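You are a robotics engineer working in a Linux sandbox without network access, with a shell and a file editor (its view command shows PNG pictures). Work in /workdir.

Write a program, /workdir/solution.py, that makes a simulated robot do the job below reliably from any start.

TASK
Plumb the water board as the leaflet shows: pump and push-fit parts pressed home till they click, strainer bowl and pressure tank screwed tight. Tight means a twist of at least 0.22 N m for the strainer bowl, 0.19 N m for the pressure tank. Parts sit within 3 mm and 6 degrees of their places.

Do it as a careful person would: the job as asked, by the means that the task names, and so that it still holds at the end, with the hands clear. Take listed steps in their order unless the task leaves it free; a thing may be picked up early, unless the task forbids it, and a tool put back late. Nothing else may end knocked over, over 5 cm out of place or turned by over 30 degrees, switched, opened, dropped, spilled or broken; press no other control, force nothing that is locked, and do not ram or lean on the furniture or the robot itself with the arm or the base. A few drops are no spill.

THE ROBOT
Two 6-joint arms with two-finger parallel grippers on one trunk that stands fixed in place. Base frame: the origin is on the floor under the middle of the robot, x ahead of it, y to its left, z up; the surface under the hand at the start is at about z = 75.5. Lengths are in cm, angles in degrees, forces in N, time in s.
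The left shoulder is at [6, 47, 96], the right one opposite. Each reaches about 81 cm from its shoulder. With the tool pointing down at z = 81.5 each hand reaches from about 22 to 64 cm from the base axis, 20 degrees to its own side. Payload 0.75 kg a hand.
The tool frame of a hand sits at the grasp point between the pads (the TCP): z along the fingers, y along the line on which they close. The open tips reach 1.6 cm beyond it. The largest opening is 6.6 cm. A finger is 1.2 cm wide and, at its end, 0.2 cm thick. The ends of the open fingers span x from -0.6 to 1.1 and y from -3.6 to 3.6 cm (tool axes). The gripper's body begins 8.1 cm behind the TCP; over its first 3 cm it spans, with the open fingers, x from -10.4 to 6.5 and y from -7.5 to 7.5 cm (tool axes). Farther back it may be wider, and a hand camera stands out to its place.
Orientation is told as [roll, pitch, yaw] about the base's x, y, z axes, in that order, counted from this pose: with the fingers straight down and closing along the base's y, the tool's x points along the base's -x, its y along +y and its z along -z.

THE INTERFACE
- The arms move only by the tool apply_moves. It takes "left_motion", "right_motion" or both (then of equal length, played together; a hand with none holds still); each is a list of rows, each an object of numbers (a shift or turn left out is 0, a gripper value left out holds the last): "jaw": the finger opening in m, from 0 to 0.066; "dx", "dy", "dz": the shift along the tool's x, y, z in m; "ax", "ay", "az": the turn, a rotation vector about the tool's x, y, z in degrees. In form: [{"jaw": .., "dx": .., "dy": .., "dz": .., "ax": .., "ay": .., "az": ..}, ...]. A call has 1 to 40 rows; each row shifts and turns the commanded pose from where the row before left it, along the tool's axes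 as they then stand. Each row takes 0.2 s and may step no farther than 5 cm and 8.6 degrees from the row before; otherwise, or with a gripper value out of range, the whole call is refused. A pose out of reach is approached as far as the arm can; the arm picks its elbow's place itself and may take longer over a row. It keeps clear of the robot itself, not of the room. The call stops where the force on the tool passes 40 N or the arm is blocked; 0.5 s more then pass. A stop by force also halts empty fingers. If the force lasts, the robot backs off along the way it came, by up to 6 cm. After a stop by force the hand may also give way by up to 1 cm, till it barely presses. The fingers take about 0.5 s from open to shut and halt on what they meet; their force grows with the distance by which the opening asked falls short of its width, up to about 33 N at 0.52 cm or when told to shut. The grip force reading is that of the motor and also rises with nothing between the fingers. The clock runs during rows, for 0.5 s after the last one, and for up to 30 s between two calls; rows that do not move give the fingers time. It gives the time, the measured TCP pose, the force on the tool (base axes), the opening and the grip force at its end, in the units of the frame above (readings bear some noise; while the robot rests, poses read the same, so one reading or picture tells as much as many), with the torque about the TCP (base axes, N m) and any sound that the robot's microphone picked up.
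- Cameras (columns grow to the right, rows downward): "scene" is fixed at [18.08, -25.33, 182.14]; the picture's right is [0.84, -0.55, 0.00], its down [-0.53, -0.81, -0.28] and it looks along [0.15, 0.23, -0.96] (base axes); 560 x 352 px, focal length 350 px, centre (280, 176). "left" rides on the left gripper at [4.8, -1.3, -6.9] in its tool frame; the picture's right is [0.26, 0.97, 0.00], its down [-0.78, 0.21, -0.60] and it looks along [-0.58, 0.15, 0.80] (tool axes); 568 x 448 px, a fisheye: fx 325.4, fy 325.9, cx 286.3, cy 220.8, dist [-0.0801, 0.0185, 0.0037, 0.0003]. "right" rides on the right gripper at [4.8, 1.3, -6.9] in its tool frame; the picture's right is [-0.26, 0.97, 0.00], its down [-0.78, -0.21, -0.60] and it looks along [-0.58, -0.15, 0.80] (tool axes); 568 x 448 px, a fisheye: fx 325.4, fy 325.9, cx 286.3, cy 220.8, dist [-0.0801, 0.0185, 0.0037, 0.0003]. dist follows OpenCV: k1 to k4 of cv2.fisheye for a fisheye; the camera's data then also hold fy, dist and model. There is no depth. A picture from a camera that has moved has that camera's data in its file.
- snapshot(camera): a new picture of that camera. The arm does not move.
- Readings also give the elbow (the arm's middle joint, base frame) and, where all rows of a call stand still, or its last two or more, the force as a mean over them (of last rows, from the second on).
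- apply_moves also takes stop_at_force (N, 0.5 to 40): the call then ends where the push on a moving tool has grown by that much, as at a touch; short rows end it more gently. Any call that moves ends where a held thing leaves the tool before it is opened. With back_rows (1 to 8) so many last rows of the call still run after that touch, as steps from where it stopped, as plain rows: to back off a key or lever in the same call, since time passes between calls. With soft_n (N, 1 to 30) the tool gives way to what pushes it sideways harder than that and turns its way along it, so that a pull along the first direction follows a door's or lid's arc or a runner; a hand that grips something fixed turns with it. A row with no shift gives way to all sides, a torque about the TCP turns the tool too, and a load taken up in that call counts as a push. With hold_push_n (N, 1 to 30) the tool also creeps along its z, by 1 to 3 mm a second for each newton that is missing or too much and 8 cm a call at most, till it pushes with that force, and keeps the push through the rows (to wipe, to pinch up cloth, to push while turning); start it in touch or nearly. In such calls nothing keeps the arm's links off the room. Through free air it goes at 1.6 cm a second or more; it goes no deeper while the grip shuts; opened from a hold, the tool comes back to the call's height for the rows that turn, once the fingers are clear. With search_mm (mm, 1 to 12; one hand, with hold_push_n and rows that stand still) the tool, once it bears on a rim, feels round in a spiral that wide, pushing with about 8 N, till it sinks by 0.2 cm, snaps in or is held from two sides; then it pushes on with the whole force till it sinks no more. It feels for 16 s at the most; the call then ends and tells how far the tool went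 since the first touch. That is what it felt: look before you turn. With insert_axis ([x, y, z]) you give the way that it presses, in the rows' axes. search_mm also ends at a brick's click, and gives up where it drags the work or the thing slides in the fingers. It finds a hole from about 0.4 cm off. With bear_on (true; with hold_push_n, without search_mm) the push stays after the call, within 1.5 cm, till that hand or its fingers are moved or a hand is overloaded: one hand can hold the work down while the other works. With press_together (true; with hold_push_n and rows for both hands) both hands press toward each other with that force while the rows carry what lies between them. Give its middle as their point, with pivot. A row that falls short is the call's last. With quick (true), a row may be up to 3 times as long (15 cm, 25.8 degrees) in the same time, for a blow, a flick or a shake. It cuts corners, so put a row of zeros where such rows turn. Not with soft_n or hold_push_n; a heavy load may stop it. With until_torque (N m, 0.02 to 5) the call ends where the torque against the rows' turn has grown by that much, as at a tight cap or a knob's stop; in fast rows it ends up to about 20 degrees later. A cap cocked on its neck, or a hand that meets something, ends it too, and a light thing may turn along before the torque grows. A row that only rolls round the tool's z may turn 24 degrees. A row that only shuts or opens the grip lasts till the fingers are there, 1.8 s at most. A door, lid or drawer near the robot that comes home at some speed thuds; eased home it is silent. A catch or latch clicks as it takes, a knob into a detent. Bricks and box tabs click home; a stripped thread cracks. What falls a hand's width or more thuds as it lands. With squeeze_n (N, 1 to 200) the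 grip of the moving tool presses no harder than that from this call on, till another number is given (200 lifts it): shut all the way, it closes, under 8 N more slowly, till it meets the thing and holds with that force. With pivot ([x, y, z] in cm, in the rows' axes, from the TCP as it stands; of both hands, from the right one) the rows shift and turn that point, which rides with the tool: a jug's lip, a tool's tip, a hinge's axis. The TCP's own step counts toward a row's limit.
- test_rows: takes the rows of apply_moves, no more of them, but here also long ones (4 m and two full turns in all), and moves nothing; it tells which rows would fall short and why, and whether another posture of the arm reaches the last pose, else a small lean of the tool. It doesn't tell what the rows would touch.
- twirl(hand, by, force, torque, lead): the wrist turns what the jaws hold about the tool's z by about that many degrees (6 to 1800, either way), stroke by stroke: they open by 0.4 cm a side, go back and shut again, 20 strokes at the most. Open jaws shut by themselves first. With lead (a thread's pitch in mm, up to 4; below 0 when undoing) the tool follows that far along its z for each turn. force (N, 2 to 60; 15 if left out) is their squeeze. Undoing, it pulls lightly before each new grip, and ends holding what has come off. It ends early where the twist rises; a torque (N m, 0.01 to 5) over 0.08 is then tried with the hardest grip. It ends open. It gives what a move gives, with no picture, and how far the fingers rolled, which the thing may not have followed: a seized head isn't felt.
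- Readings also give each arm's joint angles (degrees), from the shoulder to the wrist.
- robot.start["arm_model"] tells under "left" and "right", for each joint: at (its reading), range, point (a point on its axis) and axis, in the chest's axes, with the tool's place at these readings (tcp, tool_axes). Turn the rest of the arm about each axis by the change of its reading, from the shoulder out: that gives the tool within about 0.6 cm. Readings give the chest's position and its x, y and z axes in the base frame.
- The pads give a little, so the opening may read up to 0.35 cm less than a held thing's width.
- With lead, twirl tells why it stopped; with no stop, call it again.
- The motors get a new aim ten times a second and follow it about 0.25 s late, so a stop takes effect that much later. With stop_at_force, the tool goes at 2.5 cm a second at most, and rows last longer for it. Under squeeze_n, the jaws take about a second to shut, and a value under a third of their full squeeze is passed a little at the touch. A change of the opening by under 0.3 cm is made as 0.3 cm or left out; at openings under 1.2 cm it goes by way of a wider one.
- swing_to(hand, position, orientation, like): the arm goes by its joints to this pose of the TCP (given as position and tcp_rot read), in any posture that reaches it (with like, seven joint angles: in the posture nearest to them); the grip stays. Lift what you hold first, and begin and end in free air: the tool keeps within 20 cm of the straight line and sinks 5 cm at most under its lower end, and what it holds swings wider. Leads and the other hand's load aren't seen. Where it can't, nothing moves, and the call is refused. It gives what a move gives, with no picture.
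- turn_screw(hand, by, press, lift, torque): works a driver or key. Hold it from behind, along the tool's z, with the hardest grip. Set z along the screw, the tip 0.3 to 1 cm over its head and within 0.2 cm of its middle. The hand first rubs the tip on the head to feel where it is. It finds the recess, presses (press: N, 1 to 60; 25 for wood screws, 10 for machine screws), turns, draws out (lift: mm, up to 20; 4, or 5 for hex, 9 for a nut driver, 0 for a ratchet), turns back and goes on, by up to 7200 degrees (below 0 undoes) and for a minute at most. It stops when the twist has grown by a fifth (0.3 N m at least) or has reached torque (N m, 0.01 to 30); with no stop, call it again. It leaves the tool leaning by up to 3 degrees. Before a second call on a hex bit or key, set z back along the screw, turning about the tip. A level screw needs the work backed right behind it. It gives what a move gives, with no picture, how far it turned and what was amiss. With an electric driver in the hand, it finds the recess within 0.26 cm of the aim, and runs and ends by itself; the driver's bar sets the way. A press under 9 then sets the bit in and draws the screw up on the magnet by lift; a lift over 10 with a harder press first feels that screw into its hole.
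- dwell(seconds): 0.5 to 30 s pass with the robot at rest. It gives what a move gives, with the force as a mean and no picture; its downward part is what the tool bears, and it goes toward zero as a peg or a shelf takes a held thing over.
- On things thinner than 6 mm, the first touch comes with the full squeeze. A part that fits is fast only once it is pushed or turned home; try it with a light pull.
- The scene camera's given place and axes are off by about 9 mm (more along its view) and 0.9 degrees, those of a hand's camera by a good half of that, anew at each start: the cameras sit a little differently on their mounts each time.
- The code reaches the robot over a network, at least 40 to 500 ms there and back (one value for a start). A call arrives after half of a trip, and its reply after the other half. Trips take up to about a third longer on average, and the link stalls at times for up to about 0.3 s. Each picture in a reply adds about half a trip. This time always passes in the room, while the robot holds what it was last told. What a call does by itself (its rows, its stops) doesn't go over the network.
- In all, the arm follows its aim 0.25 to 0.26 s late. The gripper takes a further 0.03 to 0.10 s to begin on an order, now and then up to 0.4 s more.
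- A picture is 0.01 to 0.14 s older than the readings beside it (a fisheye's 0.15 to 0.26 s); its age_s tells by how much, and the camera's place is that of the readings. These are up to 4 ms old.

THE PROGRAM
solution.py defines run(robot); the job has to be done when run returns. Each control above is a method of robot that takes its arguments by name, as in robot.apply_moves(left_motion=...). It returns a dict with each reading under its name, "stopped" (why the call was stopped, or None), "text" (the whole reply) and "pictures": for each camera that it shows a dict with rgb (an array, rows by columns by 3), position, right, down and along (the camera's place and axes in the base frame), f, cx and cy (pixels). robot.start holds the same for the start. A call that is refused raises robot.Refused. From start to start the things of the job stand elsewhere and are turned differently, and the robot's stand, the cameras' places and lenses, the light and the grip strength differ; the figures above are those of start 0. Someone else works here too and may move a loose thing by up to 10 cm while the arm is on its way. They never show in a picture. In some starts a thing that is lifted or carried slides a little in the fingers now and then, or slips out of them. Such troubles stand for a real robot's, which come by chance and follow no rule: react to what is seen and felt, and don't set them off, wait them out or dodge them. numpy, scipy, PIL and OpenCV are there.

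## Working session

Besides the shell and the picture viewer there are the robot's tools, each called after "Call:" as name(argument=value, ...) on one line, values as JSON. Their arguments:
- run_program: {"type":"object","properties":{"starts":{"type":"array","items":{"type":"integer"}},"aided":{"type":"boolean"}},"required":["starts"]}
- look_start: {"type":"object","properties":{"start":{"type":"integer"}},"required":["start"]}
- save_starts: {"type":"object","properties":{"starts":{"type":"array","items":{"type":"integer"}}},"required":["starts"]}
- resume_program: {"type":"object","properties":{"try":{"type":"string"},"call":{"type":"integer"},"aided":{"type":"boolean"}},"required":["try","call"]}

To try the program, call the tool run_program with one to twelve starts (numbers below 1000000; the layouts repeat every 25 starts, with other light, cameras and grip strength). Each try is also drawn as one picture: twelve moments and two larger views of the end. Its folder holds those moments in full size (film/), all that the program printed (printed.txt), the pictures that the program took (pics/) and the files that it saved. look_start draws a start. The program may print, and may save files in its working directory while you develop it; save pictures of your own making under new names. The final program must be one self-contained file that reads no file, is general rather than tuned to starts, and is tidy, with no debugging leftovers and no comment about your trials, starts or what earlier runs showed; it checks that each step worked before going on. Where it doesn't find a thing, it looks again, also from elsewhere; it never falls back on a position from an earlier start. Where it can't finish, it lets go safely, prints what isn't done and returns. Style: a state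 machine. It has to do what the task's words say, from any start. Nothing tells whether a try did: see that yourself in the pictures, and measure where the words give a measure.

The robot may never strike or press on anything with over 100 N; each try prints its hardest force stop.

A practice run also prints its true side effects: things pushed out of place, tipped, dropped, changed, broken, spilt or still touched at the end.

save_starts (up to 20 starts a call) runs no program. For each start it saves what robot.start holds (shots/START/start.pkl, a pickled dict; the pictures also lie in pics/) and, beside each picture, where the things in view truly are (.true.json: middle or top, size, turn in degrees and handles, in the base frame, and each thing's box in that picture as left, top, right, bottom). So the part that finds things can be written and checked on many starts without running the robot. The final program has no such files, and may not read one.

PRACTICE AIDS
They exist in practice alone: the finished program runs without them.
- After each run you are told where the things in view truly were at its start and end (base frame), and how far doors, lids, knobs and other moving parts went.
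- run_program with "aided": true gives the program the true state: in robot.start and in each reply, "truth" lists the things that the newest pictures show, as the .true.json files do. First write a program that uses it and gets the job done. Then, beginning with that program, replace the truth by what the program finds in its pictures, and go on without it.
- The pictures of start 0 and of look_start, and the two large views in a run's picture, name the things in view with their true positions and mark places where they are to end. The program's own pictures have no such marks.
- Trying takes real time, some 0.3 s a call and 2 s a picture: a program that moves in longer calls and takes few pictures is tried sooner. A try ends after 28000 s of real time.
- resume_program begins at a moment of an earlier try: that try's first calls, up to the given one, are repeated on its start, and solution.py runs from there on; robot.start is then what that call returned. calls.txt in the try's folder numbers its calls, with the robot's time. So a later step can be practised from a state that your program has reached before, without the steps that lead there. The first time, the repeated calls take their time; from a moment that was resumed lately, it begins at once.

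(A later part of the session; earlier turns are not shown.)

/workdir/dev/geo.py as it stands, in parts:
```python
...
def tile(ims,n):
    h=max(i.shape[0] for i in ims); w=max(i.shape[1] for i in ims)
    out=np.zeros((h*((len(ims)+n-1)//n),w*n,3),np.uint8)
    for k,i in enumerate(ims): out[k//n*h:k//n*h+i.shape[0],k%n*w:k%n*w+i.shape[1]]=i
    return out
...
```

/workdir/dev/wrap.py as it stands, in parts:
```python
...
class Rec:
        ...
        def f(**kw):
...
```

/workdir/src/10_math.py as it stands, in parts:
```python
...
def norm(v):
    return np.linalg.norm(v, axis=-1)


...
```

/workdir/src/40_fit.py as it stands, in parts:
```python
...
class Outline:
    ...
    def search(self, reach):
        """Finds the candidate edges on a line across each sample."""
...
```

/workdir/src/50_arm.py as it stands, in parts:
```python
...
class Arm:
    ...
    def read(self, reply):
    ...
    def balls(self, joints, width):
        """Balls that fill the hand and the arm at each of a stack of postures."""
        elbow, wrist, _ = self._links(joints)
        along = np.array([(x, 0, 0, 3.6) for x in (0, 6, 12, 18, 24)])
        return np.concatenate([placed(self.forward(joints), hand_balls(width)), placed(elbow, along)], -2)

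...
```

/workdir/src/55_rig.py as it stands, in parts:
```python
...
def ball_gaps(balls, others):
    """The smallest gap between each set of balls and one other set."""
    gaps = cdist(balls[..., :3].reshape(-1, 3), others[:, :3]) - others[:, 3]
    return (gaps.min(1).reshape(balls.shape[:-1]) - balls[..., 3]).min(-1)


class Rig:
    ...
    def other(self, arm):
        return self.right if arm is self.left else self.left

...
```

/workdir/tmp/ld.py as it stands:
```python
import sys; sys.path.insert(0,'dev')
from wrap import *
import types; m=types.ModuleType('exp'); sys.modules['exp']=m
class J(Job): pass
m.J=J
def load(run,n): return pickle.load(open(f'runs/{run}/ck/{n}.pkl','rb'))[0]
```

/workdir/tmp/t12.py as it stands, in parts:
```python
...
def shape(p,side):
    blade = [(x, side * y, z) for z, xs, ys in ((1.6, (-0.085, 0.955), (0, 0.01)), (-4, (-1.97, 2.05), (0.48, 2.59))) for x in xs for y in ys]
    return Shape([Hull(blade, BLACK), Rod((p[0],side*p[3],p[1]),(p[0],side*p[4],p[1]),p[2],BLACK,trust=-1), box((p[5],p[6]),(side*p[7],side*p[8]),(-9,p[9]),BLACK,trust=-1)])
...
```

```bash
cd /workdir; cat > tmp/ph2.py <<'E'
import json,glob,re,sys,numpy as np
for d in sorted(glob.glob(f'runs/040_start*'),key=lambda d:int(d.split('start')[-1])):
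    o={'left':[],'right':[]}
    for l in open(d+'/aims.txt'):
        r=json.loads(l); q=r[4][:2]+r[4][3:]
        if r[10]=='lift' and r[7]: o[r[1]].append(f"{r[6][:2]}{r[3][1]-q[1]:.1f}")
    print(d.split('start')[-1],'R',*o['right'],'L',*o['left'])
E
python3 tmp/ph2.py; python3 tmp/w.py 040 4 78 96 'anchor|creep|sink|settle' 1; grep -E '^\[(7[4-9]|8[0-8]),' runs/040_start9/aims.txt | cut -c1-150
```

```text
0 R pu-2.0 pu-4.0 pu-4.7 sh-3.2 lo-2.7 lo-2.9 lo-2.8 lo-3.2 lo-2.6 lo-3.3 ta-3.8 ta-2.5 ta-2.2 L ri-2.2 sc-2.5 bo-1.7 st-2.8 ga-2.3 gr-2.4 re-2.3 bl-2.6 gr-2.7 re-2.9 bl-2.9
1 R pu-2.6 sh-2.9 lo-2.8 lo-3.4 lo-3.1 lo-3.4 lo-3.1 lo-3.5 ta-2.9 L ri-2.3 sc-2.9 bo-2.2 st-3.5 gr-6.4 bl-2.8 gr-3.1 gr-3.5 gr-3.9 gr-4.1 gr-3.9 gr-4.0 gr-4.5 re-4.7 re-3.7 re-3.9 re-4.4 re-5.2 re-5.9 re-3.3 re-3.5 re-3.9 re-4.4 re-5.3 re-5.5 re-5.0 bl-2.9
2 R pu-3.2 sh-4.4 sh-3.2 lo-2.8 lo-3.1 ta-3.3 ga-3.1 L ri-2.7 sc-2.4 bo-2.4 st-3.3 ga-3.5 gr-3.5 re-3.5 bl-2.7 gr-2.7 re-3.2 bl-3.2
3 R pu-2.6 sh-3.4 lo-2.1 ta-4.1 ta-2.8 ga-2.6 L ri-2.5 sc-3.0 bo-2.3 st-4.1 gr-3.2 re-3.4 bl-3.5 gr-3.6 re-4.0 bl-3.9
4 R pu-2.9 sh-3.2 lo-4.0 ta-3.7 L ri-1.4 sc-2.3 st-3.7 ga-3.3 ga-4.3 ga-4.6 gr-3.0 re-3.0 bl-2.5 gr-2.5 re-2.8 bl-2.9
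5 R pu-2.3 sh-3.0 lo-2.4 ta-3.7 ta-2.5 ga-2.7 gr-3.0 L ri-2.7 sc-3.5 bo-2.1 ga-3.4 gr-3.0 re-3.0 bl-3.2 gr-3.1 re-3.3 bl-3.5
6 R pu-3.6 sh-3.0 lo-2.4 lo-3.7 lo-3.6 lo-3.5 lo-3.4 lo-3.6 ta-3.0 L ri-2.5 sc-1.8 bo-2.0 st-2.4 st-2.6 ga-3.4 gr-2.4 re-2.4 bl-2.3 gr-2.9 re-2.9 bl-2.6
7 R pu-2.7 sh-3.7 lo-2.7 ta-3.6 ta-2.3 L ri-2.6 sc-2.8 bo-1.9 st-1.7 ga-3.4 ga-2.0 gr-2.3 re-2.5 bl-2.4 gr-2.8 re-2.6 bl-2.8
8 R pu-2.6 pu-4.1 sh-2.8 lo-2.6 ta-3.4 ta-2.6 L ri-2.1 sc-3.3 bo-2.0 st-2.9 ga-3.6 gr-2.7 re-2.4 bl-2.4 gr-2.4 re-2.7 bl-2.4
9 R pu-2.4 pu-5.9 pu-4.6 pu-5.8 pu-4.4 sh-2.8 lo-2.9 lo-3.5 lo-3.5 lo-3.3 lo-3.5 lo-2.5 ta-3.8 ta-2.2 L ri-3.3 sc-4.2 sc-2.8 sc-5.0 bo-3.9 ga-6.0
11 R pu-3.3 sh-2.6 sh-2.3 sh-1.9 lo-3.0 ta-2.6 ga-2.9 L ri-2.6 sc-2.1 bo-2.3 st-3.4 gr-3.2 re-3.0 bl-3.1 gr-3.0 re-3.6 bl-3.8
24 R pu-2.2 sh-3.1 lo-2.1 ta-3.7 ta-2.5 ga-6.6 ga-3.3 L ri-2.5 sc-2.7 bo-2.4 st-2.7 gr-3.4 re-3.1 bl-3.1 gr-3.4 re-3.5 bl-3.4
78 >r 2 enter/step q47,51,60,6,62,-45 a-q 0.3,0.1,0.0,-0.0,0.4,0.2
78 dipped h=.79 [.22 -.14] t0.2,-.1 F2,2,7 Tz0.04 w=4.67
78 == dip pump
79 >r 10 draw_out/dip q47,51,60,6,62,-45 a-q -0.1,-4.1,-0.7,0.4,-0.5,-0.1
79 drawn 3 h=.81 [.24 -.15] t0.3,.0 F8,8,-13 Tz0.03 w=4.67
80 >r 2 draw_out/dip q47,51,60,6,62,-45 a-q -0.1,-4.4,-0.5,0.3,-0.5,-0.1
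80 drawn 5 h=1.14 [.41 .07] t0.8,-.2 F5,6,-13 Tz0.04 w=4.67
81 >r 3 line/hover q47,51,60,6,64,-44 a-q 0.0,-4.1,-0.7,0.4,-0.3,-0.3
82 >r 1 nudge/settle q47,51,60,6,64,-44 a-q 0.0,-4.0,-0.6,0.5,-0.7,-0.3
83 >r 1 nudge/settle q47,51,60,6,64,-44 a-q 0.0,-4.1,-0.5,0.2,-0.4,-0.1
86 >l 40 go/travel q46,31,80,20,70,23 a-q 31.1,11.0,-3.7,-73.0,-9.6,82.4
87 >l 40 go/travel q76,28,77,-50,67,104 a-q 0.8,13.6,-0.6,-2.5,-7.4,2.2
88 >l 16 go/travel q77,42,76,-52,60,106 a-q -0.2,-0.5,-0.2,-0.3,-0.5,-0.0
89 spot .41 n=203 ste=-2.4,8.7,-1.5,-.6,-.5,.8 pic=16 err=[.07 .52 -.97] tilt 9.7/9
90 >r 18 line/dip q48,49,65,4,56,-45 a-q 1.0,-7.4,4.5,-2.0,-7.1,0.3 STOP
90 TROUBLE right arm stopped in row 13 (right hand): force on tool passed its limit at 40 N
90 == recover pump
91 >r 2 holding/recover q48,49,65,4,56,-45 a-q -0.1,-2.7,-0.3,0.3,-0.4,-0.1 ?
91 == look_again pump
94 >l 40 go/travel q34,29,80,44,70,-1 a-q -7.9,17.5,1.1,22.6,-6.5,-26.8
95 >l 17 go/travel q26,46,82,67,64,-29 a-q 0.2,0.5,-1.0,-0.5,-0.3,0.8
96 spot .60 n=295 ste=-.8,-.2,.2,.0,-.0,.0 pic=20 err=[.28 .74 .03] tilt 5.3/6
96 == enter pump
[74, "right", 2, [48.775, 47.458, 53.729, 3.221, 68.93, -46.603], [48.9, 50.5, 0.0, 53.6, 3.0, 69.3, -46.3], [43.6, -2.38, 83.33], "pump", true, "move
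[75, "left", 2, [75.373, 50.547, 76.131, -66.998, 65.322, 119.019], [75.3, 50.9, 0.0, 75.9, -66.7, 65.5, 118.7], [35.7, -0.36, 81.58], "", true, "move
[78, "right", 10, [48.535, 51.662, 53.774, 4.047, 67.533, -47.235], [48.7, 52.9, 0.0, 54.0, 3.7, 67.7, -46.9], [43.44, -2.51, 80.84], "pump", true, "m
[79, "right", 2, [48.54, 51.66, 52.692, 4.019, 68.486, -47.198], [48.7, 53.0, 0.0, 53.9, 3.8, 68.2, -47.0], [43.33, -2.65, 80.73], "pump", true, "move
[80, "right", 1, [48.53, 51.651, 52.284, 4.03, 68.763, -47.168], [48.7, 53.1, 0.0, 53.0, 3.8, 68.8, -47.0], [43.49, -2.51, 81.11], "pump", true, "move
[83, "right", 2, [48.53, 51.651, 52.284, 4.03, 68.763, -47.168], [48.6, 53.3, 0.0, 52.6, 3.8, 68.9, -47.0], [43.6, -2.46, 81.09], "pump", true, "grip"
[84, "right", 17, [48.543, 47.368, 49.247, 3.542, 74.33, -46.129], [48.6, 53.2, 0.0, 50.4, 3.5, 73.9, -46.2], [43.24, -2.99, 82.22], "pump", true, "mo
[86, "right", 2, [49.081, 47.75, 53.178, 2.969, 69.427, -46.516], [48.7, 53.1, 0.0, 51.7, 3.2, 72.6, -46.3], [43.12, -3.13, 81.61], "pump", true, "mov
[87, "right", 2, [48.695, 51.066, 51.349, 3.235, 72.486, -46.3], [48.7, 53.2, 0.0, 51.6, 3.2, 72.8, -46.3], [43.14, -3.13, 81.65], "pump", false, "gri
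[88, "right", 16, [48.709, 47.466, 47.89, 2.989, 78.363, -45.482], [48.6, 52.7, 0.0, 47.9, 3.2, 78.8, -45.6], [43.0, -3.36, 84.05], "pump", false, "mo
```

```bash
cd /workdir; python3 - <<'E'
import sys,cv2,numpy as np
sys.path.insert(0,'dev'); from geo import tile
ims=[]
for run,n in (('040_start4',16),('040_start9',16),('040_start9',17)):
    im=cv2.imread(f'runs/{run}/fits/{n:03d}.jpg')
    ims+=[cv2.resize(x,None,fx=.6,fy=.6,interpolation=cv2.INTER_AREA) for x in np.hsplit(im,im.shape[1]//852)]
cv2.imwrite('tmp/a.png',tile(ims,3))
E
```

```text
(no output)
```

View /workdir/tmp/a.png

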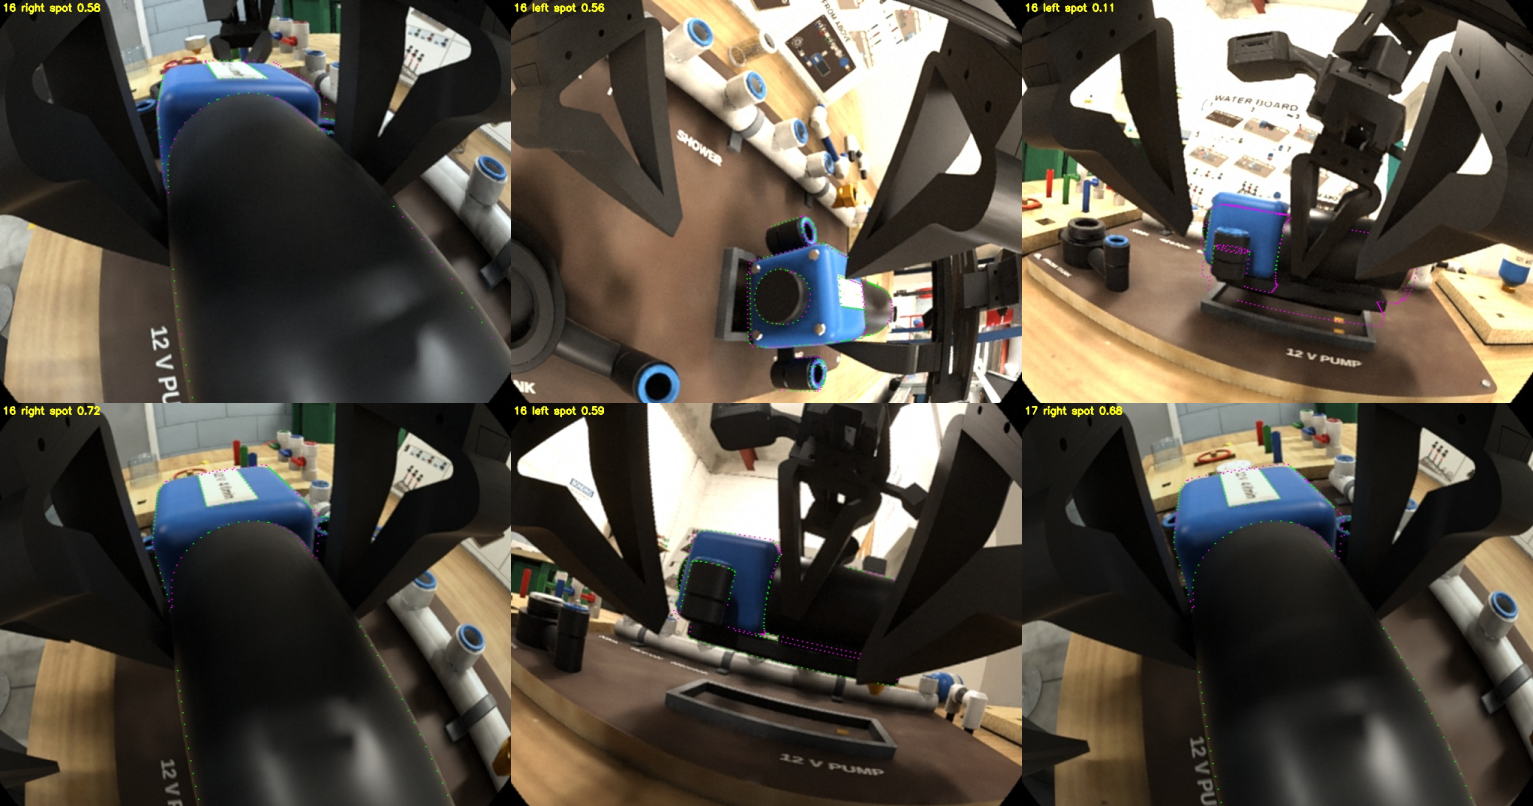

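```bash
cd /workdir; cat > tmp/an2.py <<'E'
import json,glob,re,sys,numpy as np
R=[]
for d in sorted(glob.glob(f'runs/040_start*'),key=lambda d:int(d.split('start')[-1])):
    s=int(d.split('start')[-1]); prev={}; bad=False
    for l in open(d+'/aims.txt'):
        r=json.loads(l); q=np.array(r[4][:2]+r[4][3:]); h=r[1]
        if r[-1]: bad=True
        if h in prev and r[7] and not bad and r[8]=='move' and r[9] in('line','nudge') and r[10] in('lift','hover','settle','take','dip','let_go','creep'):
            dq=q-prev[h]; sh=np.array([6,47 if h=='left' else -47])
            R.append((s,h=='left',np.linalg.norm(np.array(r[5][:2])-sh),{'pump':3,'tank':1.5,'gauge':.6}.get(r[6],0),*dq,*(np.array(r[3])-q),q[1],q[2]))
        prev[h]=q
R=np.array(R); print(R.shape)
for w in (0,1.5,3):
  for sg in (-1,1):
    row=[]
    for a,b in ((20,35),(35,42),(42,48),(48,53),(53,58),(58,70)):
        m=(R[:,3]==w)&(R[:,5]*sg>.35)&(R[:,2]>=a)&(R[:,2]<b); x=R[m,11]
        row.append(f'{np.median(x):5.1f}±{x.std():.1f}[{x.min():.1f},{x.max():.1f}]({len(x)})' if len(x) else '-')
    print(w,sg,*row)
print('by start (reach>48, light), up / down')
for s in np.unique(R[:,0]):
    print(int(s),*[f"{'rl'[h]} {np.median(R[(R[:,0]==s)&(R[:,1]==h)&(R[:,3]<1)&(R[:,2]>48)&(R[:,5]<-.35),11]):.1f}/{np.median(R[(R[:,0]==s)&(R[:,1]==h)&(R[:,3]<1)&(R[:,2]>48)&(R[:,5]>.35),11]):.1f}" for h in (0,1)])
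print('elbow')
for sg in (-1,1):
    row=[]
    for a,b in ((20,35),(35,42),(42,48),(48,53),(53,58),(58,70)):
        m=(R[:,3]==0)&(R[:,6]*sg>.35)&(R[:,2]>=a)&(R[:,2]<b); x=R[m,12]
        row.append(f'{np.median(x):5.1f}±{x.std():.1f}({len(x)})' if len(x) else '-')
    print(sg,*row)
E
python3 tmp/an2.py 2>/dev/null
```

```text
(635, 18)
0 -1  -2.0±0.2[-2.2,-1.7](5)  -2.2±0.2[-2.5,-1.9](13)  -2.5±0.2[-2.8,-2.1](16)  -2.8±0.1[-3.0,-2.6](7)  -2.9±0.2[-3.2,-2.5](14)  -3.0±0.3[-3.5,-2.8](7)
0 1   0.0±0.1[-0.1,0.5](56)  -0.1±0.2[-0.4,0.4](90)  -0.2±0.2[-0.7,0.1](51)  -0.4±0.1[-0.7,-0.1](26)  -0.4±0.3[-0.8,0.3](25)  -0.5±0.2[-1.0,0.0](22)
1.5 -1 - - - - - -
1.5 1 - - - - - -
3 -1  -2.4±0.2[-2.6,-2.0](6)  -3.0±0.3[-3.6,-2.6](6) - -  -4.3±0.3[-4.7,-4.0](4) -
3 1 - -  -0.9±0.0[-0.9,-0.9](3)  -0.7±0.1[-0.8,-0.7](2)  -1.0±1.1[-4.5,-0.7](10)  -1.2±0.1[-1.3,-0.9](8)
by start (reach>48, light), up / down
0 r -2.9/nan l nan/nan
1 r -2.8/nan l -2.9/-0.2
2 r -3.2/nan l -2.9/-0.5
3 r nan/nan l -2.8/-0.4
4 r nan/nan l nan/nan
5 r nan/nan l -3.0/-0.5
6 r -2.8/nan l nan/nan
7 r -3.2/nan l -2.8/-0.4
8 r -2.7/nan l -3.3/-0.6
9 r nan/nan l nan/nan
11 r -2.8/nan l -2.9/-0.5
24 r nan/nan l -3.2/-0.5
elbow
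-1  -0.5±0.1(5)  -0.7±0.2(25)  -0.6±0.2(23)  -0.5±0.1(9)  -0.7±0.5(17)  -0.6±0.3(25)
1   0.2±0.2(27)   0.1±0.2(39)   0.2±0.2(16)   0.2±0.2(11)   0.1±0.6(24)  -0.0±0.2(6)
```

```bash
cd /workdir; cat > tmp/a2.py <<'E'
exec(open('tmp/ld.py').read())
import glob
def trunk(b): return norm(np.maximum(b[:, [0, 2]] - TRUNK, 0)) - 2.5 - b[:,3]
for d in sorted(glob.glob('runs/040_start*')):
    job=load(d[5:],int(sorted(os.listdir(d+'/ck'),key=lambda f:int(f[:-4]))[3][:-4])); rig=job.rig
    mv={int(l.split()[0]):l for l in open(d+'/moves.txt')}; last={}
    lo=[]
    for l in open(d+'/aims.txt'):
        r=json.loads(l); q=np.array(r[4][:2]+r[4][3:]); arm=getattr(rig,r[1]); last[r[1]]=q; m=mv[r[0]]
        w=float(re.search(r' w([\d.]+) ',m)[1]) if (re:=__import__('re')) else 0
        b=arm.balls(q,w); t=trunk(b); k=t.argmin(); o=rig.other(arm)
        og=ball_gaps(b,o.balls(last[o.side],OPEN)) if o.side in last else 99
        if "robot's body" in m: print(d[-2:],r[0],r[1],q.round(),'tcp',r[5],'trunk',t[k].round(1),k,len(b),b[k].round(1),'other',round(og,1),'minx',(b[:,0]-b[:,3]).min().round(1))
        elif t[k]<2.5: lo.append((round(t[k],1),r[0],r[1][0],int(k),b[k].round(1).tolist()))
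    if lo: print('   ok',d[-2:],sorted(lo)[:2])
E
python3 tmp/a2.py
```

```text
t0 359 right [ 74.  46.  74. -18.  45.  -5.] tcp [26.45, 6.9, 78.85] trunk 0.3 60 81 [17.4  3.1 85.1  1.1] other 28.5 minx 9.7
   ok t0 [(np.float64(0.7), 358, 'r', 60, [17.4, 3.1, 85.6, 1.1]), (np.float64(1.4), 357, 'r', 60, [17.5, 3.1, 86.3, 1.1])]
t5 645 right [  77.   34.  108. -101.   32.  130.] tcp [27.64, 1.69, 81.89] trunk 0.8 68 81 [20.3 -3.1 83.1  2.1] other 38.0 minx 7.1
t5 647 right [  78.   34.  108. -101.   32.  130.] tcp [27.56, 1.66, 81.74] trunk 0.7 68 81 [20.2 -3.1 83.1  2.1] other 38.1 minx 7.1
t5 660 right [  77.   36.  107. -102.   31.  131.] tcp [27.71, 1.53, 80.14] trunk 0.5 60 81 [18.2  2.1 84.6  1.1] other 38.4 minx 7.4
t5 662 right [ 77.  36. 107. -99.  31. 128.] tcp [27.6, 1.23, 79.8] trunk 0.4 60 81 [18.2  2.  84.4  1.1] other 38.5 minx 7.4
t5 675 right [  77.   34.  108. -102.   32.  132.] tcp [27.52, 1.53, 81.21] trunk 0.7 68 81 [20.2 -3.3 82.6  2.1] other 38.6 minx 7.2
t5 677 right [  77.   35.  108. -102.   32.  131.] tcp [27.46, 1.6, 81.09] trunk 0.6 68 81 [20.2 -3.2 82.5  2.1] other 38.5 minx 7.2
t5 690 right [  78.   35.  107. -100.   32.  129.] tcp [27.49, 2.12, 81.38] trunk 0.6 68 81 [20.2 -2.7 82.7  2.1] other 37.8 minx 7.2
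t5 692 right [ 78.  35. 106. -99.  32. 128.] tcp [27.42, 2.15, 81.18] trunk 0.6 68 81 [20.2 -2.6 82.6  2.1] other 37.8 minx 7.2
t5 703 right [  78.   36.  106. -100.   31.  129.] tcp [27.41, 2.24, 81.05] trunk 0.6 68 81 [20.2 -2.6 82.5  2.1] other 13.9 minx 7.2
t5 705 right [ 78.  36. 106. -99.  32. 128.] tcp [27.46, 2.07, 80.97] trunk 0.6 68 81 [20.2 -2.7 82.4  2.1] other 13.8 minx 7.1
   ok t5 [(np.float64(0.4), 661, 'r', 60, [18.2, 2.0, 84.5, 1.1]), (np.float64(0.6), 676, 'r', 68, [20.2, -3.2, 82.5, 2.1])]
t6 542 left [  80.   55.   67.  -50.   77. -145.] tcp [29.98, -0.12, 79.63] trunk -1.0 57 81 [17.6 -4.1 81.3  1.1] other 13.8 minx 7.5
   ok t6 [(np.float64(-0.7), 541, 'l', 57, [17.9, -4.0, 81.1, 1.1]), (np.float64(-0.2), 538, 'l', 71, [19.8, 4.2, 84.0, 2.9])]
   ok t7 [(np.float64(2.5), 513, 'r', 71, [16.7, -1.0, 89.7, 2.9])]
   ok t8 [(np.float64(2.5), 283, 'l', 67, [21.2, 10.6, 85.3, 2.1])]
```

View /workdir/runs/040_start5/film.png

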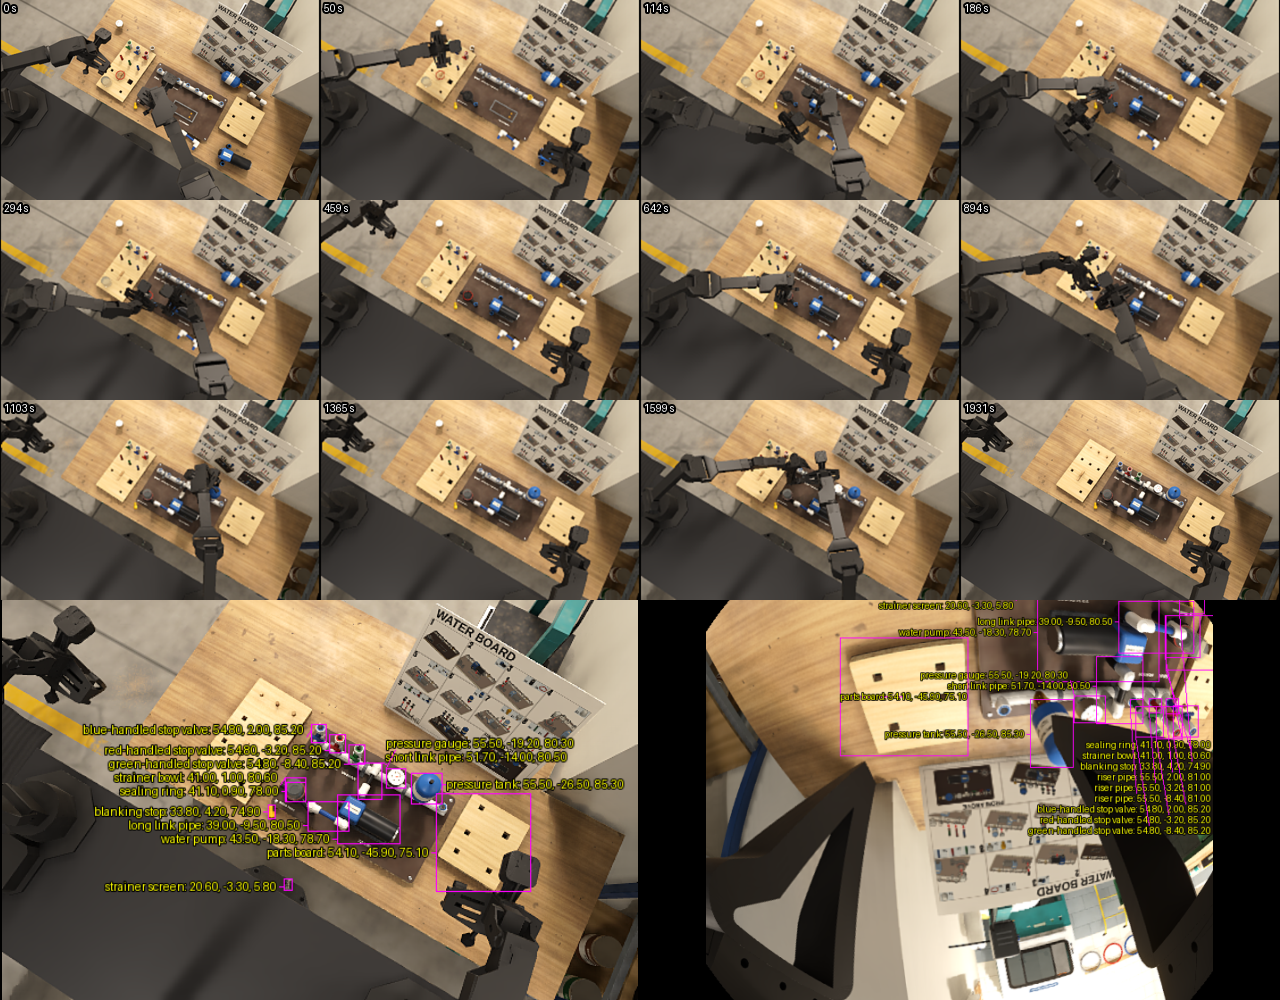

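```bash
cd /workdir; for x in "0 42 46" "1 150 158" "4 178 186" "4 193 200" "6 466 473" "6 481 486" "6 505 521" "3 428 434" "24 483 489" "24 497 501" "4 575 582" "6 578 584"; do echo "-- $x"; python3 tmp/w.py 040 $x 'anchor|creep|sink|settle|== (lift|recover|choose|inspect|locate|done)'; done
```

```text
-- 0 42 46
42 mount .98 n=149 ste=.1,-.2,.2,-.4,-.6,-.6 pic=1
42 mount .99 n=165 ste=-.0,-.2,.2,.1,-.7,.2 pic=2
42 == pick pump
42 take right h(0, .2, 3.68) d4.88 u0 r0 at=[31.61 -33.46 77.33] tilt=.12
44 spot .01 n=2 ste=.0,-.0,-.9,.4,-.0,-.2 pic=3 err=[.34 8.71 -.23] tilt .1/0
44 TROUBLE pump is not in its place
-- 1 150 158
150 dipped h=.11 [-.13 .06] t0.4,.6 F10,-9,-3 Tz-.05 w=2.35
150 == settle_in screen
150 in h=.11 [-.13 .06] t0.4,.6 F10,-9,-3 Tz-.05 w=2.35
150 == release screen
154 spot .88 n=101 ste=1.3,-1.5,5.0,.1,.1,.1 pic=42 err=[.07 .08 -.04] tilt 1.9/0
154 rests h=.06 [.08 .14] t1.3,-1.5 F1,-1,-8 Tz0.06 w=3.45
154 == pick bowl
154 take left h(0, 0, 3.2) d4.7 u0 r0 at=[38.32 35.76 78.92] tilt=.10
156 spot .20 n=9 ste=-.0,.0,-.3,.1,.1,-.0 pic=43 err=[.15 .04 .01] tilt .1/0
156 TROUBLE bowl is not in its place
-- 4 178 186
181 spot .86 n=88 ste=-2.2,-1.0,-3.2,.1,-.1,.1 pic=53 err=[.14 .42 -.04] tilt 2.4/0
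181 rests h=.06 [.07 -.11] t-2.2,-1.0 F0,3,-7 Tz-.23 w=3.45
181 == pick bowl
181 take left h(0, 0, 3.2) d4.7 u0 r0 at=[35.34 36.06 78.94] tilt=.16
183 spot .21 n=9 ste=-.0,.0,1.4,-.0,.0,-.1 pic=54 err=[.02 .47 -.01] tilt .2/0
183 TROUBLE bowl is not in its place
-- 4 193 200
193 located [35.29 36.42 78.94]
193 == pick bowl
193 take left h(0, 0, 3.2) d4.7 u0 r0 at=[35.29 36.42 78.94] tilt=.31
195 spot .51 n=23 ste=.0,-.0,7.1,-.1,-.3,-.2 pic=55 err=[-.16 .56 -.11] tilt .3/0
197 spot .23 n=11 ste=.0,-.0,-.3,.3,-.1,.1 pic=56 err=[.11 .48 -.05] tilt .3/0
197 TROUBLE bowl is not in its place
-- 6 466 473
467 tried .30 h=.31 [.19 .19] t0.3,-2.3 F22,17,0 Tz1.09 w=5.47
469 == pick stop
469 take left h(0, 0, 2.65) d1.8 u0 r0.0 at=[29.24 23.07 74.90] tilt=90.00
471 spot .44 n=20 ste=-.0,-.0,-8.9,.0,.0,-.6 pic=112 err=[.28 .17 -.60] tilt 90.0/90
471 TROUBLE stop is not in its place
-- 6 481 486
485 located [29.51 23.60 74.90]
485 == pick stop
485 take left h(0, 0, .7) d1.18 u1 r0 at=[29.51 23.60 74.90] tilt=89.98
-- 6 505 521
512 gripped miss=[.21 .04 .13 .08 -.09 -.00] width=1.24 wanted=1.18 lean=100.00 tilt=10.08 q=52.6,25.2,121.9,-13.8,38.3,-58.2
514 spot .31 n=21 ste=-1.4,1.3,.1,-.1,.1,-.1 pic=116 err=[.38 .03 3.67] tilt 91.8/90
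514 spot .30 n=21 ste=-.8,3.4,.1,-.1,.2,-.1 pic=117 err=[.37 .04 3.73] tilt 92.4/90
514 way pass 17.50 lean=99.96 w=1.22
514 == hand_over stop
516 spot .07 n=4 ste=-.2,.0,.1,.1,-.0,-.1 pic=118 err=[6.20 -23.83 26.26] tilt 34.4/90
516 take right h(0, 0, 2.65) d1.8 u0 r0 at=[34.76 -.41 101.55] tilt=34.51
519 spot .24 n=8 ste=-.7,.0,-.4,-.5,-.1,-.0 pic=119 err=[5.65 -23.91 26.37] tilt 34.3/90
519 TROUBLE stop is not in its place
521 spot .00 n=0 ste=.1,-.1,-.0,-.0,-.0,-.1 pic=120 err=[5.67 -23.95 26.33] tilt 34.3/90
521 spot .00 n=0 ste=-.1,-.8,1.4,.2,.0,-.3 pic=121 err=[5.88 -23.90 26.10] tilt 34.9/90
521 way pass 16.83 lean=99.29 w=1.22
521 == hand_over stop
-- 3 428 434
428 == pick stop
428 take left h(0, 0, .7) d1.18 u1 r0 at=[49.42 28.98 74.90] tilt=90.00
430 spot .97 n=40 ste=-.0,.1,2.2,1.2,.7,-.2 pic=101 err=[-3.66 -1.11 -.22] tilt 89.9/89
432 spot .01 n=0 ste=.0,.0,-9.1,-.2,-.5,.2 pic=102 err=[-6.02 -2.41 .01] tilt 89.9/90
432 TROUBLE stop is not in its place
-- 24 483 489
485 == pick gauge
485 take right h(0, 0, 3.8) d4.31 u0 r0.9 at=[62.93 -7.70 75.90] tilt=60.00
487 spot .46 n=24 ste=.1,.0,10.2,-.3,.7,-.8 pic=115 err=[.05 .91 -1.20] tilt 60.1/90
487 TROUBLE gauge is not in its place
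-- 24 497 501
499 located [62.27 -7.63 77.19]
499 == pick gauge
499 take right h(0, 0, 3.8) d4.2 u0 r0.8 at=[62.27 -7.63 77.19] tilt=51.17
501 spot .42 n=23 ste=9.7,.3,7.4,.1,.6,-.7 pic=116 err=[-.31 .49 -.18] tilt 60.8/90
501 TROUBLE gauge is not in its place
-- 4 575 582
575 F22 h=.23 [-.07 -.03] t0.0,.1 F4,2,28 Tz-.06 w=1.66 s=snap
578 == pick gauge
578 take left h(0, 0, 3.8) d4.2 u0 r0 at=[45.90 46.89 76.80] tilt=.07
580 spot .40 n=28 ste=-.1,.1,1.8,.0,-.2,-.2 pic=128 err=[-.10 .28 -.23] tilt .1/0
580 TROUBLE gauge is not in its place
-- 6 578 584
580 == pick green riser
580 take left h(0, 0, 4.6) d1.18 u0 r0 at=[51.91 42.76 79.03] tilt=.03
582 spot .50 n=18 ste=-.0,.0,.0,-.0,.0,-.2 pic=137 err=[.41 -.10 -.16] tilt .0/0
582 TROUBLE green riser is not in its place
```

```bash
cd /workdir; cat > tmp/g.py <<'E'
import sys,cv2,numpy as np
sys.path.insert(0,'dev'); from geo import tile
# g.py RUN "s:n s:n" scale cols
ims=[]; sc=float(sys.argv[3]) if len(sys.argv)>3 else .55
for t in sys.argv[2].split():
    s,n=t.split(':'); im=cv2.imread(f'runs/{sys.argv[1]}_start{s}/fits/{int(n):03d}.jpg')
    for x in np.hsplit(im,im.shape[1]//852):
        x=cv2.resize(x,None,fx=sc,fy=sc,interpolation=cv2.INTER_AREA); cv2.putText(x,'S'+s,(5,35),0,.6,(0,0,255),2); ims.append(x)
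cv2.imwrite('tmp/a.png',tile(ims,int(sys.argv[4]) if len(sys.argv)>4 else 3))
E
python3 tmp/g.py 040 "1:43 4:54 4:56 6:112 6:116 6:118 6:119 3:101 24:115 24:116 4:128 6:137" .6 3; cat src/40_fit*
```

```text
# ---------------------------------------------------------------- pictures and model fitting

TONE_AXES = np.array([[1 / 3, 1 / 3, 1 / 3], [1.0, -1.0, 0.0], [-0.7, -0.7, 1.4]]).T


def tone(rgb):
    """Log brightness and two log colour ratios; differences of these don't depend on the light."""
    return np.log(np.asarray(rgb, np.float32) + 14) @ TONE_AXES.astype(np.float32)


class View:
    """A picture with its lens and the pose of its camera."""

    def __init__(self, picture):
        self.rgb = np.ascontiguousarray(picture['rgb'][..., :3])
        self.pose = frame(picture['along'], picture['down'], picture['position'])
        self.focal = np.array([picture['f'], picture.get('fy', picture['f'])], float)
        self.centre = np.array([picture['cx'], picture['cy']], float)
        self.dist = np.array(picture['dist']) if picture.get('model') == 'fisheye' else None
        self.size = np.array(self.rgb.shape[1::-1])
        self.hand, self.blurred = [], {}

    @property
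    def position(self):
        return self.pose[:3, 3]

    def _bend(self, theta):
        if self.dist is None:
            return np.tan(np.minimum(theta, 1.5))
        return theta * np.polyval(np.r_[self.dist[::-1], 1], np.minimum(theta, 1.4) ** 2)

    def project(self, points):
        local = (points - self.position) @ self.pose[:3, :3]
        radius = np.hypot(local[..., 0], local[..., 1]) + 1e-9
        scale = self._bend(np.arctan2(radius, local[..., 2])) / radius
        return local[..., :2] * scale[..., None] * self.focal + self.centre

    def rays(self, pixels):
        flat = (pixels - self.centre) / self.focal
        radius = norm(flat) + 1e-9
        angles = np.linspace(0, 1.4, 400)
        theta = np.interp(radius, self._bend(angles), angles)
        local = np.concatenate([flat * (np.sin(theta) / radius)[..., None], np.cos(theta)[..., None]], -1)
        return local @ self.pose[:3, :3].T

    def shows(self, pixels, margin=4):
        inside = ((pixels > margin) & (pixels < self.size - 1 - margin)).all(-1)
        return inside & (norm(pixels - self.centre) < 0.97 * self.focal[0] - margin)

    def sample(self, pixels, image=None):
        grid = pixels.reshape(-1, pixels.shape[-2], 2).astype(np.float32)
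        image = self.rgb.astype(np.float32) if image is None else image
        values = cv2.remap(image, grid, None, cv2.INTER_LINEAR, borderMode=cv2.BORDER_REPLICATE)
        return values.reshape(pixels.shape[:-1] + image.shape[2:])

    def tones(self, blur):
        if blur not in self.blurred:
            self.blurred = {blur: cv2.GaussianBlur(tone(self.rgb), (0, 0), blur * 0.6)}
        return self.blurred[blur]

    def on_level(self, pixels, z):
        """Where the rays through these pixels meet the height z."""
        rays = self.rays(pixels)
        return self.position + rays * ((z - self.position[2]) / np.minimum(rays[..., 2], -1e-3))[..., None]


class Outline:
    """The edges of a body that should show in a view, with the colours on their two sides."""

    def __init__(self, view, body, others, hidden_by_hand=True):
        self.view, self.body = view, body
        scene = [body] + [b for b in [*others, *view.hand * hidden_by_hand] if b is not body and b.pose is not None]
        local, tangents, steps, trust = body.shape.edges(carry(inverse(body.pose), view.position))
        points = carry(body.pose, local)
        pixels = view.project(points)
        along = (view.project(points + 0.01 * tangents @ body.pose[:3, :3].T) - pixels) * 100
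        normals = unit(along)[:, ::-1] * (1, -1)
        weights = trust * np.minimum(norm(along) * steps / 5, 1)
        keep = np.flatnonzero(view.shows(pixels) & (weights > 0.02))
        probes = pixels[keep] + np.array([0, -1.0, 1.0])[:, None, None] * normals[keep]
        rays = view.rays(probes)
        rays[0] = unit(points[keep] - view.position)
        depth, colour, backing, index = cast(scene, view.position, rays.reshape(-1, 3))
        tones = tone(colour.reshape(3, -1, 3)[1:])
        own = index.reshape(3, -1)[1:] == 0
        good = ((depth[:len(keep)] > norm(points[keep] - view.position) - 0.03) & own.any(0)
                & (norm(tones[0] - tones[1]) > 0.12) & (backing.reshape(3, -1)[1:] >= 0).all(0))
        keep = keep[good]
        self.local, self.normals, self.weights = local[keep], normals[keep], weights[keep]
        self.tones, self.own = tones[:, good], own[:, good]

    def __len__(self):
        return len(self.local)

    def thin(self, count):
        """Keeps about so many samples, of equal weight."""
        total = np.cumsum(self.weights)
        keep = np.searchsorted(total, (np.arange(count) + 0.5) / count * total[-1])
        keep, self.weights = np.unique(keep, return_counts=True)
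        self.local, self.normals = self.local[keep], self.normals[keep]
        self.tones, self.own = self.tones[:, keep], self.own[:, keep]

    def points(self):
        return carry(self.body.pose, self.local)

    def likeness(self, before, after):
        """How well the tones on the two sides of an edge agree with the model, from 0 to 1."""
        sides = self.tones
        if self.body.shape.clear:
            behind = np.where(self.own[0, :, None], after, before)
            veiled = tone((np.exp(behind @ np.linalg.inv(TONE_AXES)) - 14 + VEIL) / 2)
            sides = [np.where(own[:, None], veiled, behind) for own in self.own]
        expected, seen = sides[0] - sides[1], before - after
        size, strength = norm(expected), dot(seen, unit(expected))
        score = np.clip(strength / np.clip(0.4 * size, 0.1, 0.45), 0, 1) * (strength / (norm(seen) + 1e-6)) ** 2
        for side, tones, own in zip((before, after), sides, self.own):
            spread = np.where(own, 0.35, 0.7) + 0.3 * norm(tones[..., 1:])
            score = score * np.exp(-0.5 * (norm(side[..., 1:] - tones[..., 1:]) / spread) ** 2)
        return score

    def search(self, reach):
        """Finds the candidate edges on a line across each sample."""
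        self.pixels = self.view.project(self.points())
        steps = np.arange(-reach - 3, reach + 4.0)
        line = self.pixels + steps[:, None, None] * self.normals
        sideways = self.normals[:, ::-1] * (1, -1)
        profile = self.view.sample(np.stack([line - sideways, line, line + sideways])).mean(0)
        tones = tone(profile)
        score = self.likeness((tones[:-6] + 2 * tones[1:-5]) / 3, (2 * tones[5:-1] + tones[6:]) / 3)
        slope = norm(2 * (profile[3:-1] - profile[1:-3]) + 0.5 * (profile[4:] - profile[:-4]))
        left, here, right = slope[:-2], slope[1:-1], slope[2:]
        fine = 0.5 * (left - right) / np.minimum(left - 2 * here + right, -1e-6)
        self.offsets = steps[3:-3, None] + np.clip(fine, -0.5, 0.5)
        self.scores = np.where((here >= left) & (here > right) & self.view.shows(line[3:-3], 2), score, 0)

    def match(self, spread):
        """Residual in pixels, weight and gradient by the point's position, for each sample."""
        points = self.points()
        pixels = self.view.project(points)
        misses = self.offsets - dot(pixels - self.pixels, self.normals)
        merit = self.scores * np.exp(-0.5 * (misses / spread) ** 2)
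        best = merit.argmax(0), np.arange(len(self))
        gradient = dot(self.view.project(points + 0.01 * np.eye(3)[:, None]) - pixels, self.normals).T * 100
        share = merit[best] / (merit.sum(0) + 0.15)
        self.found = np.minimum(2 * merit[best], 1)
        return misses[best], self.weights * share, gradient, points


class Fit:
    """Moves free cameras and bodies till the models' edges lie on the pictures' edges.

    free maps each thing to the information matrix that ties it to the pose it starts from.
    """

    def __init__(self, views, bodies, free, others=(), spreads=(10, 5, 2.5, 1.3), anchors=None):
        self.things = list(free)
        self.anchors = {thing: thing.pose.copy() for thing in free} | (anchors or {})
        self.free = free
        scene = list(bodies) + [b for b in others if b not in bodies]
        for spread in spreads:
            self.outlines = [Outline(view, body, scene) for view in views for body in bodies
                             if view in free or body in free]
            self.outlines = [o for o in self.outlines if len(o)]
            for outline in self.outlines:
                outline.search(int(2 * spread) + 2)
            for factor in (1, 0.85, 0.7, 0.7):
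                self._step(max(spread * factor, 1.2))

    def _step(self, spread):
        size = 6 * len(self.things)
        self.seen, pull = np.zeros((size, size)), np.zeros(size)
        for outline in self.outlines:
            misses, weights, gradient, points = outline.match(spread)
            jacobian = np.zeros((len(outline), size))
            for thing, sign in ((outline.body, 1), (outline.view, -1)):
                if thing in self.free:
                    at = 6 * self.things.index(thing)
                    jacobian[:, at:at + 3] = sign * np.radians(np.cross(points - thing.position, gradient))
                    jacobian[:, at + 3:at + 6] = sign * gradient
            weighted = jacobian.T * weights / (0.8 * spread) ** 2
            self.seen += weighted @ jacobian
            pull += weighted @ misses
        self.information = self.seen.copy()
        for i, thing in enumerate(self.things):
            block = slice(6 * i, 6 * i + 6)
            self.information[block, block] += self.free[thing]
            pull[block] += self.free[thing] @ offset(thing.pose, self.anchors[thing])
        for thing, step in zip(self.things, np.linalg.solve(self.information, pull).reshape(-1, 6)):
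            thing.pose = nudged(thing.pose, step)

    def support(self, body=None, view=None):
        """Share of the expected edges that were found, and the number found."""
        chosen = [o for o in self.outlines if body in (None, o.body) and view in (None, o.view)]
        found = sum(o.weights @ o.found for o in chosen)
        return found / (sum(o.weights.sum() for o in chosen) + 1e-6), found

    def covariance(self, thing):
        at = 6 * self.things.index(thing)
        return np.linalg.inv(self.information)[at:at + 6, at:at + 6]


def edge_scores(outline, pixels, blur):
    """Mean likeness of the outline at each of a stack of pixel positions."""
    image = outline.view.tones(blur)
    sides = [outline.view.sample(pixels + side * blur * outline.normals, image) for side in (-1, 1)]
    score = outline.likeness(*sides) * outline.view.shows(pixels)
    return score @ outline.weights / outline.weights.sum()
```

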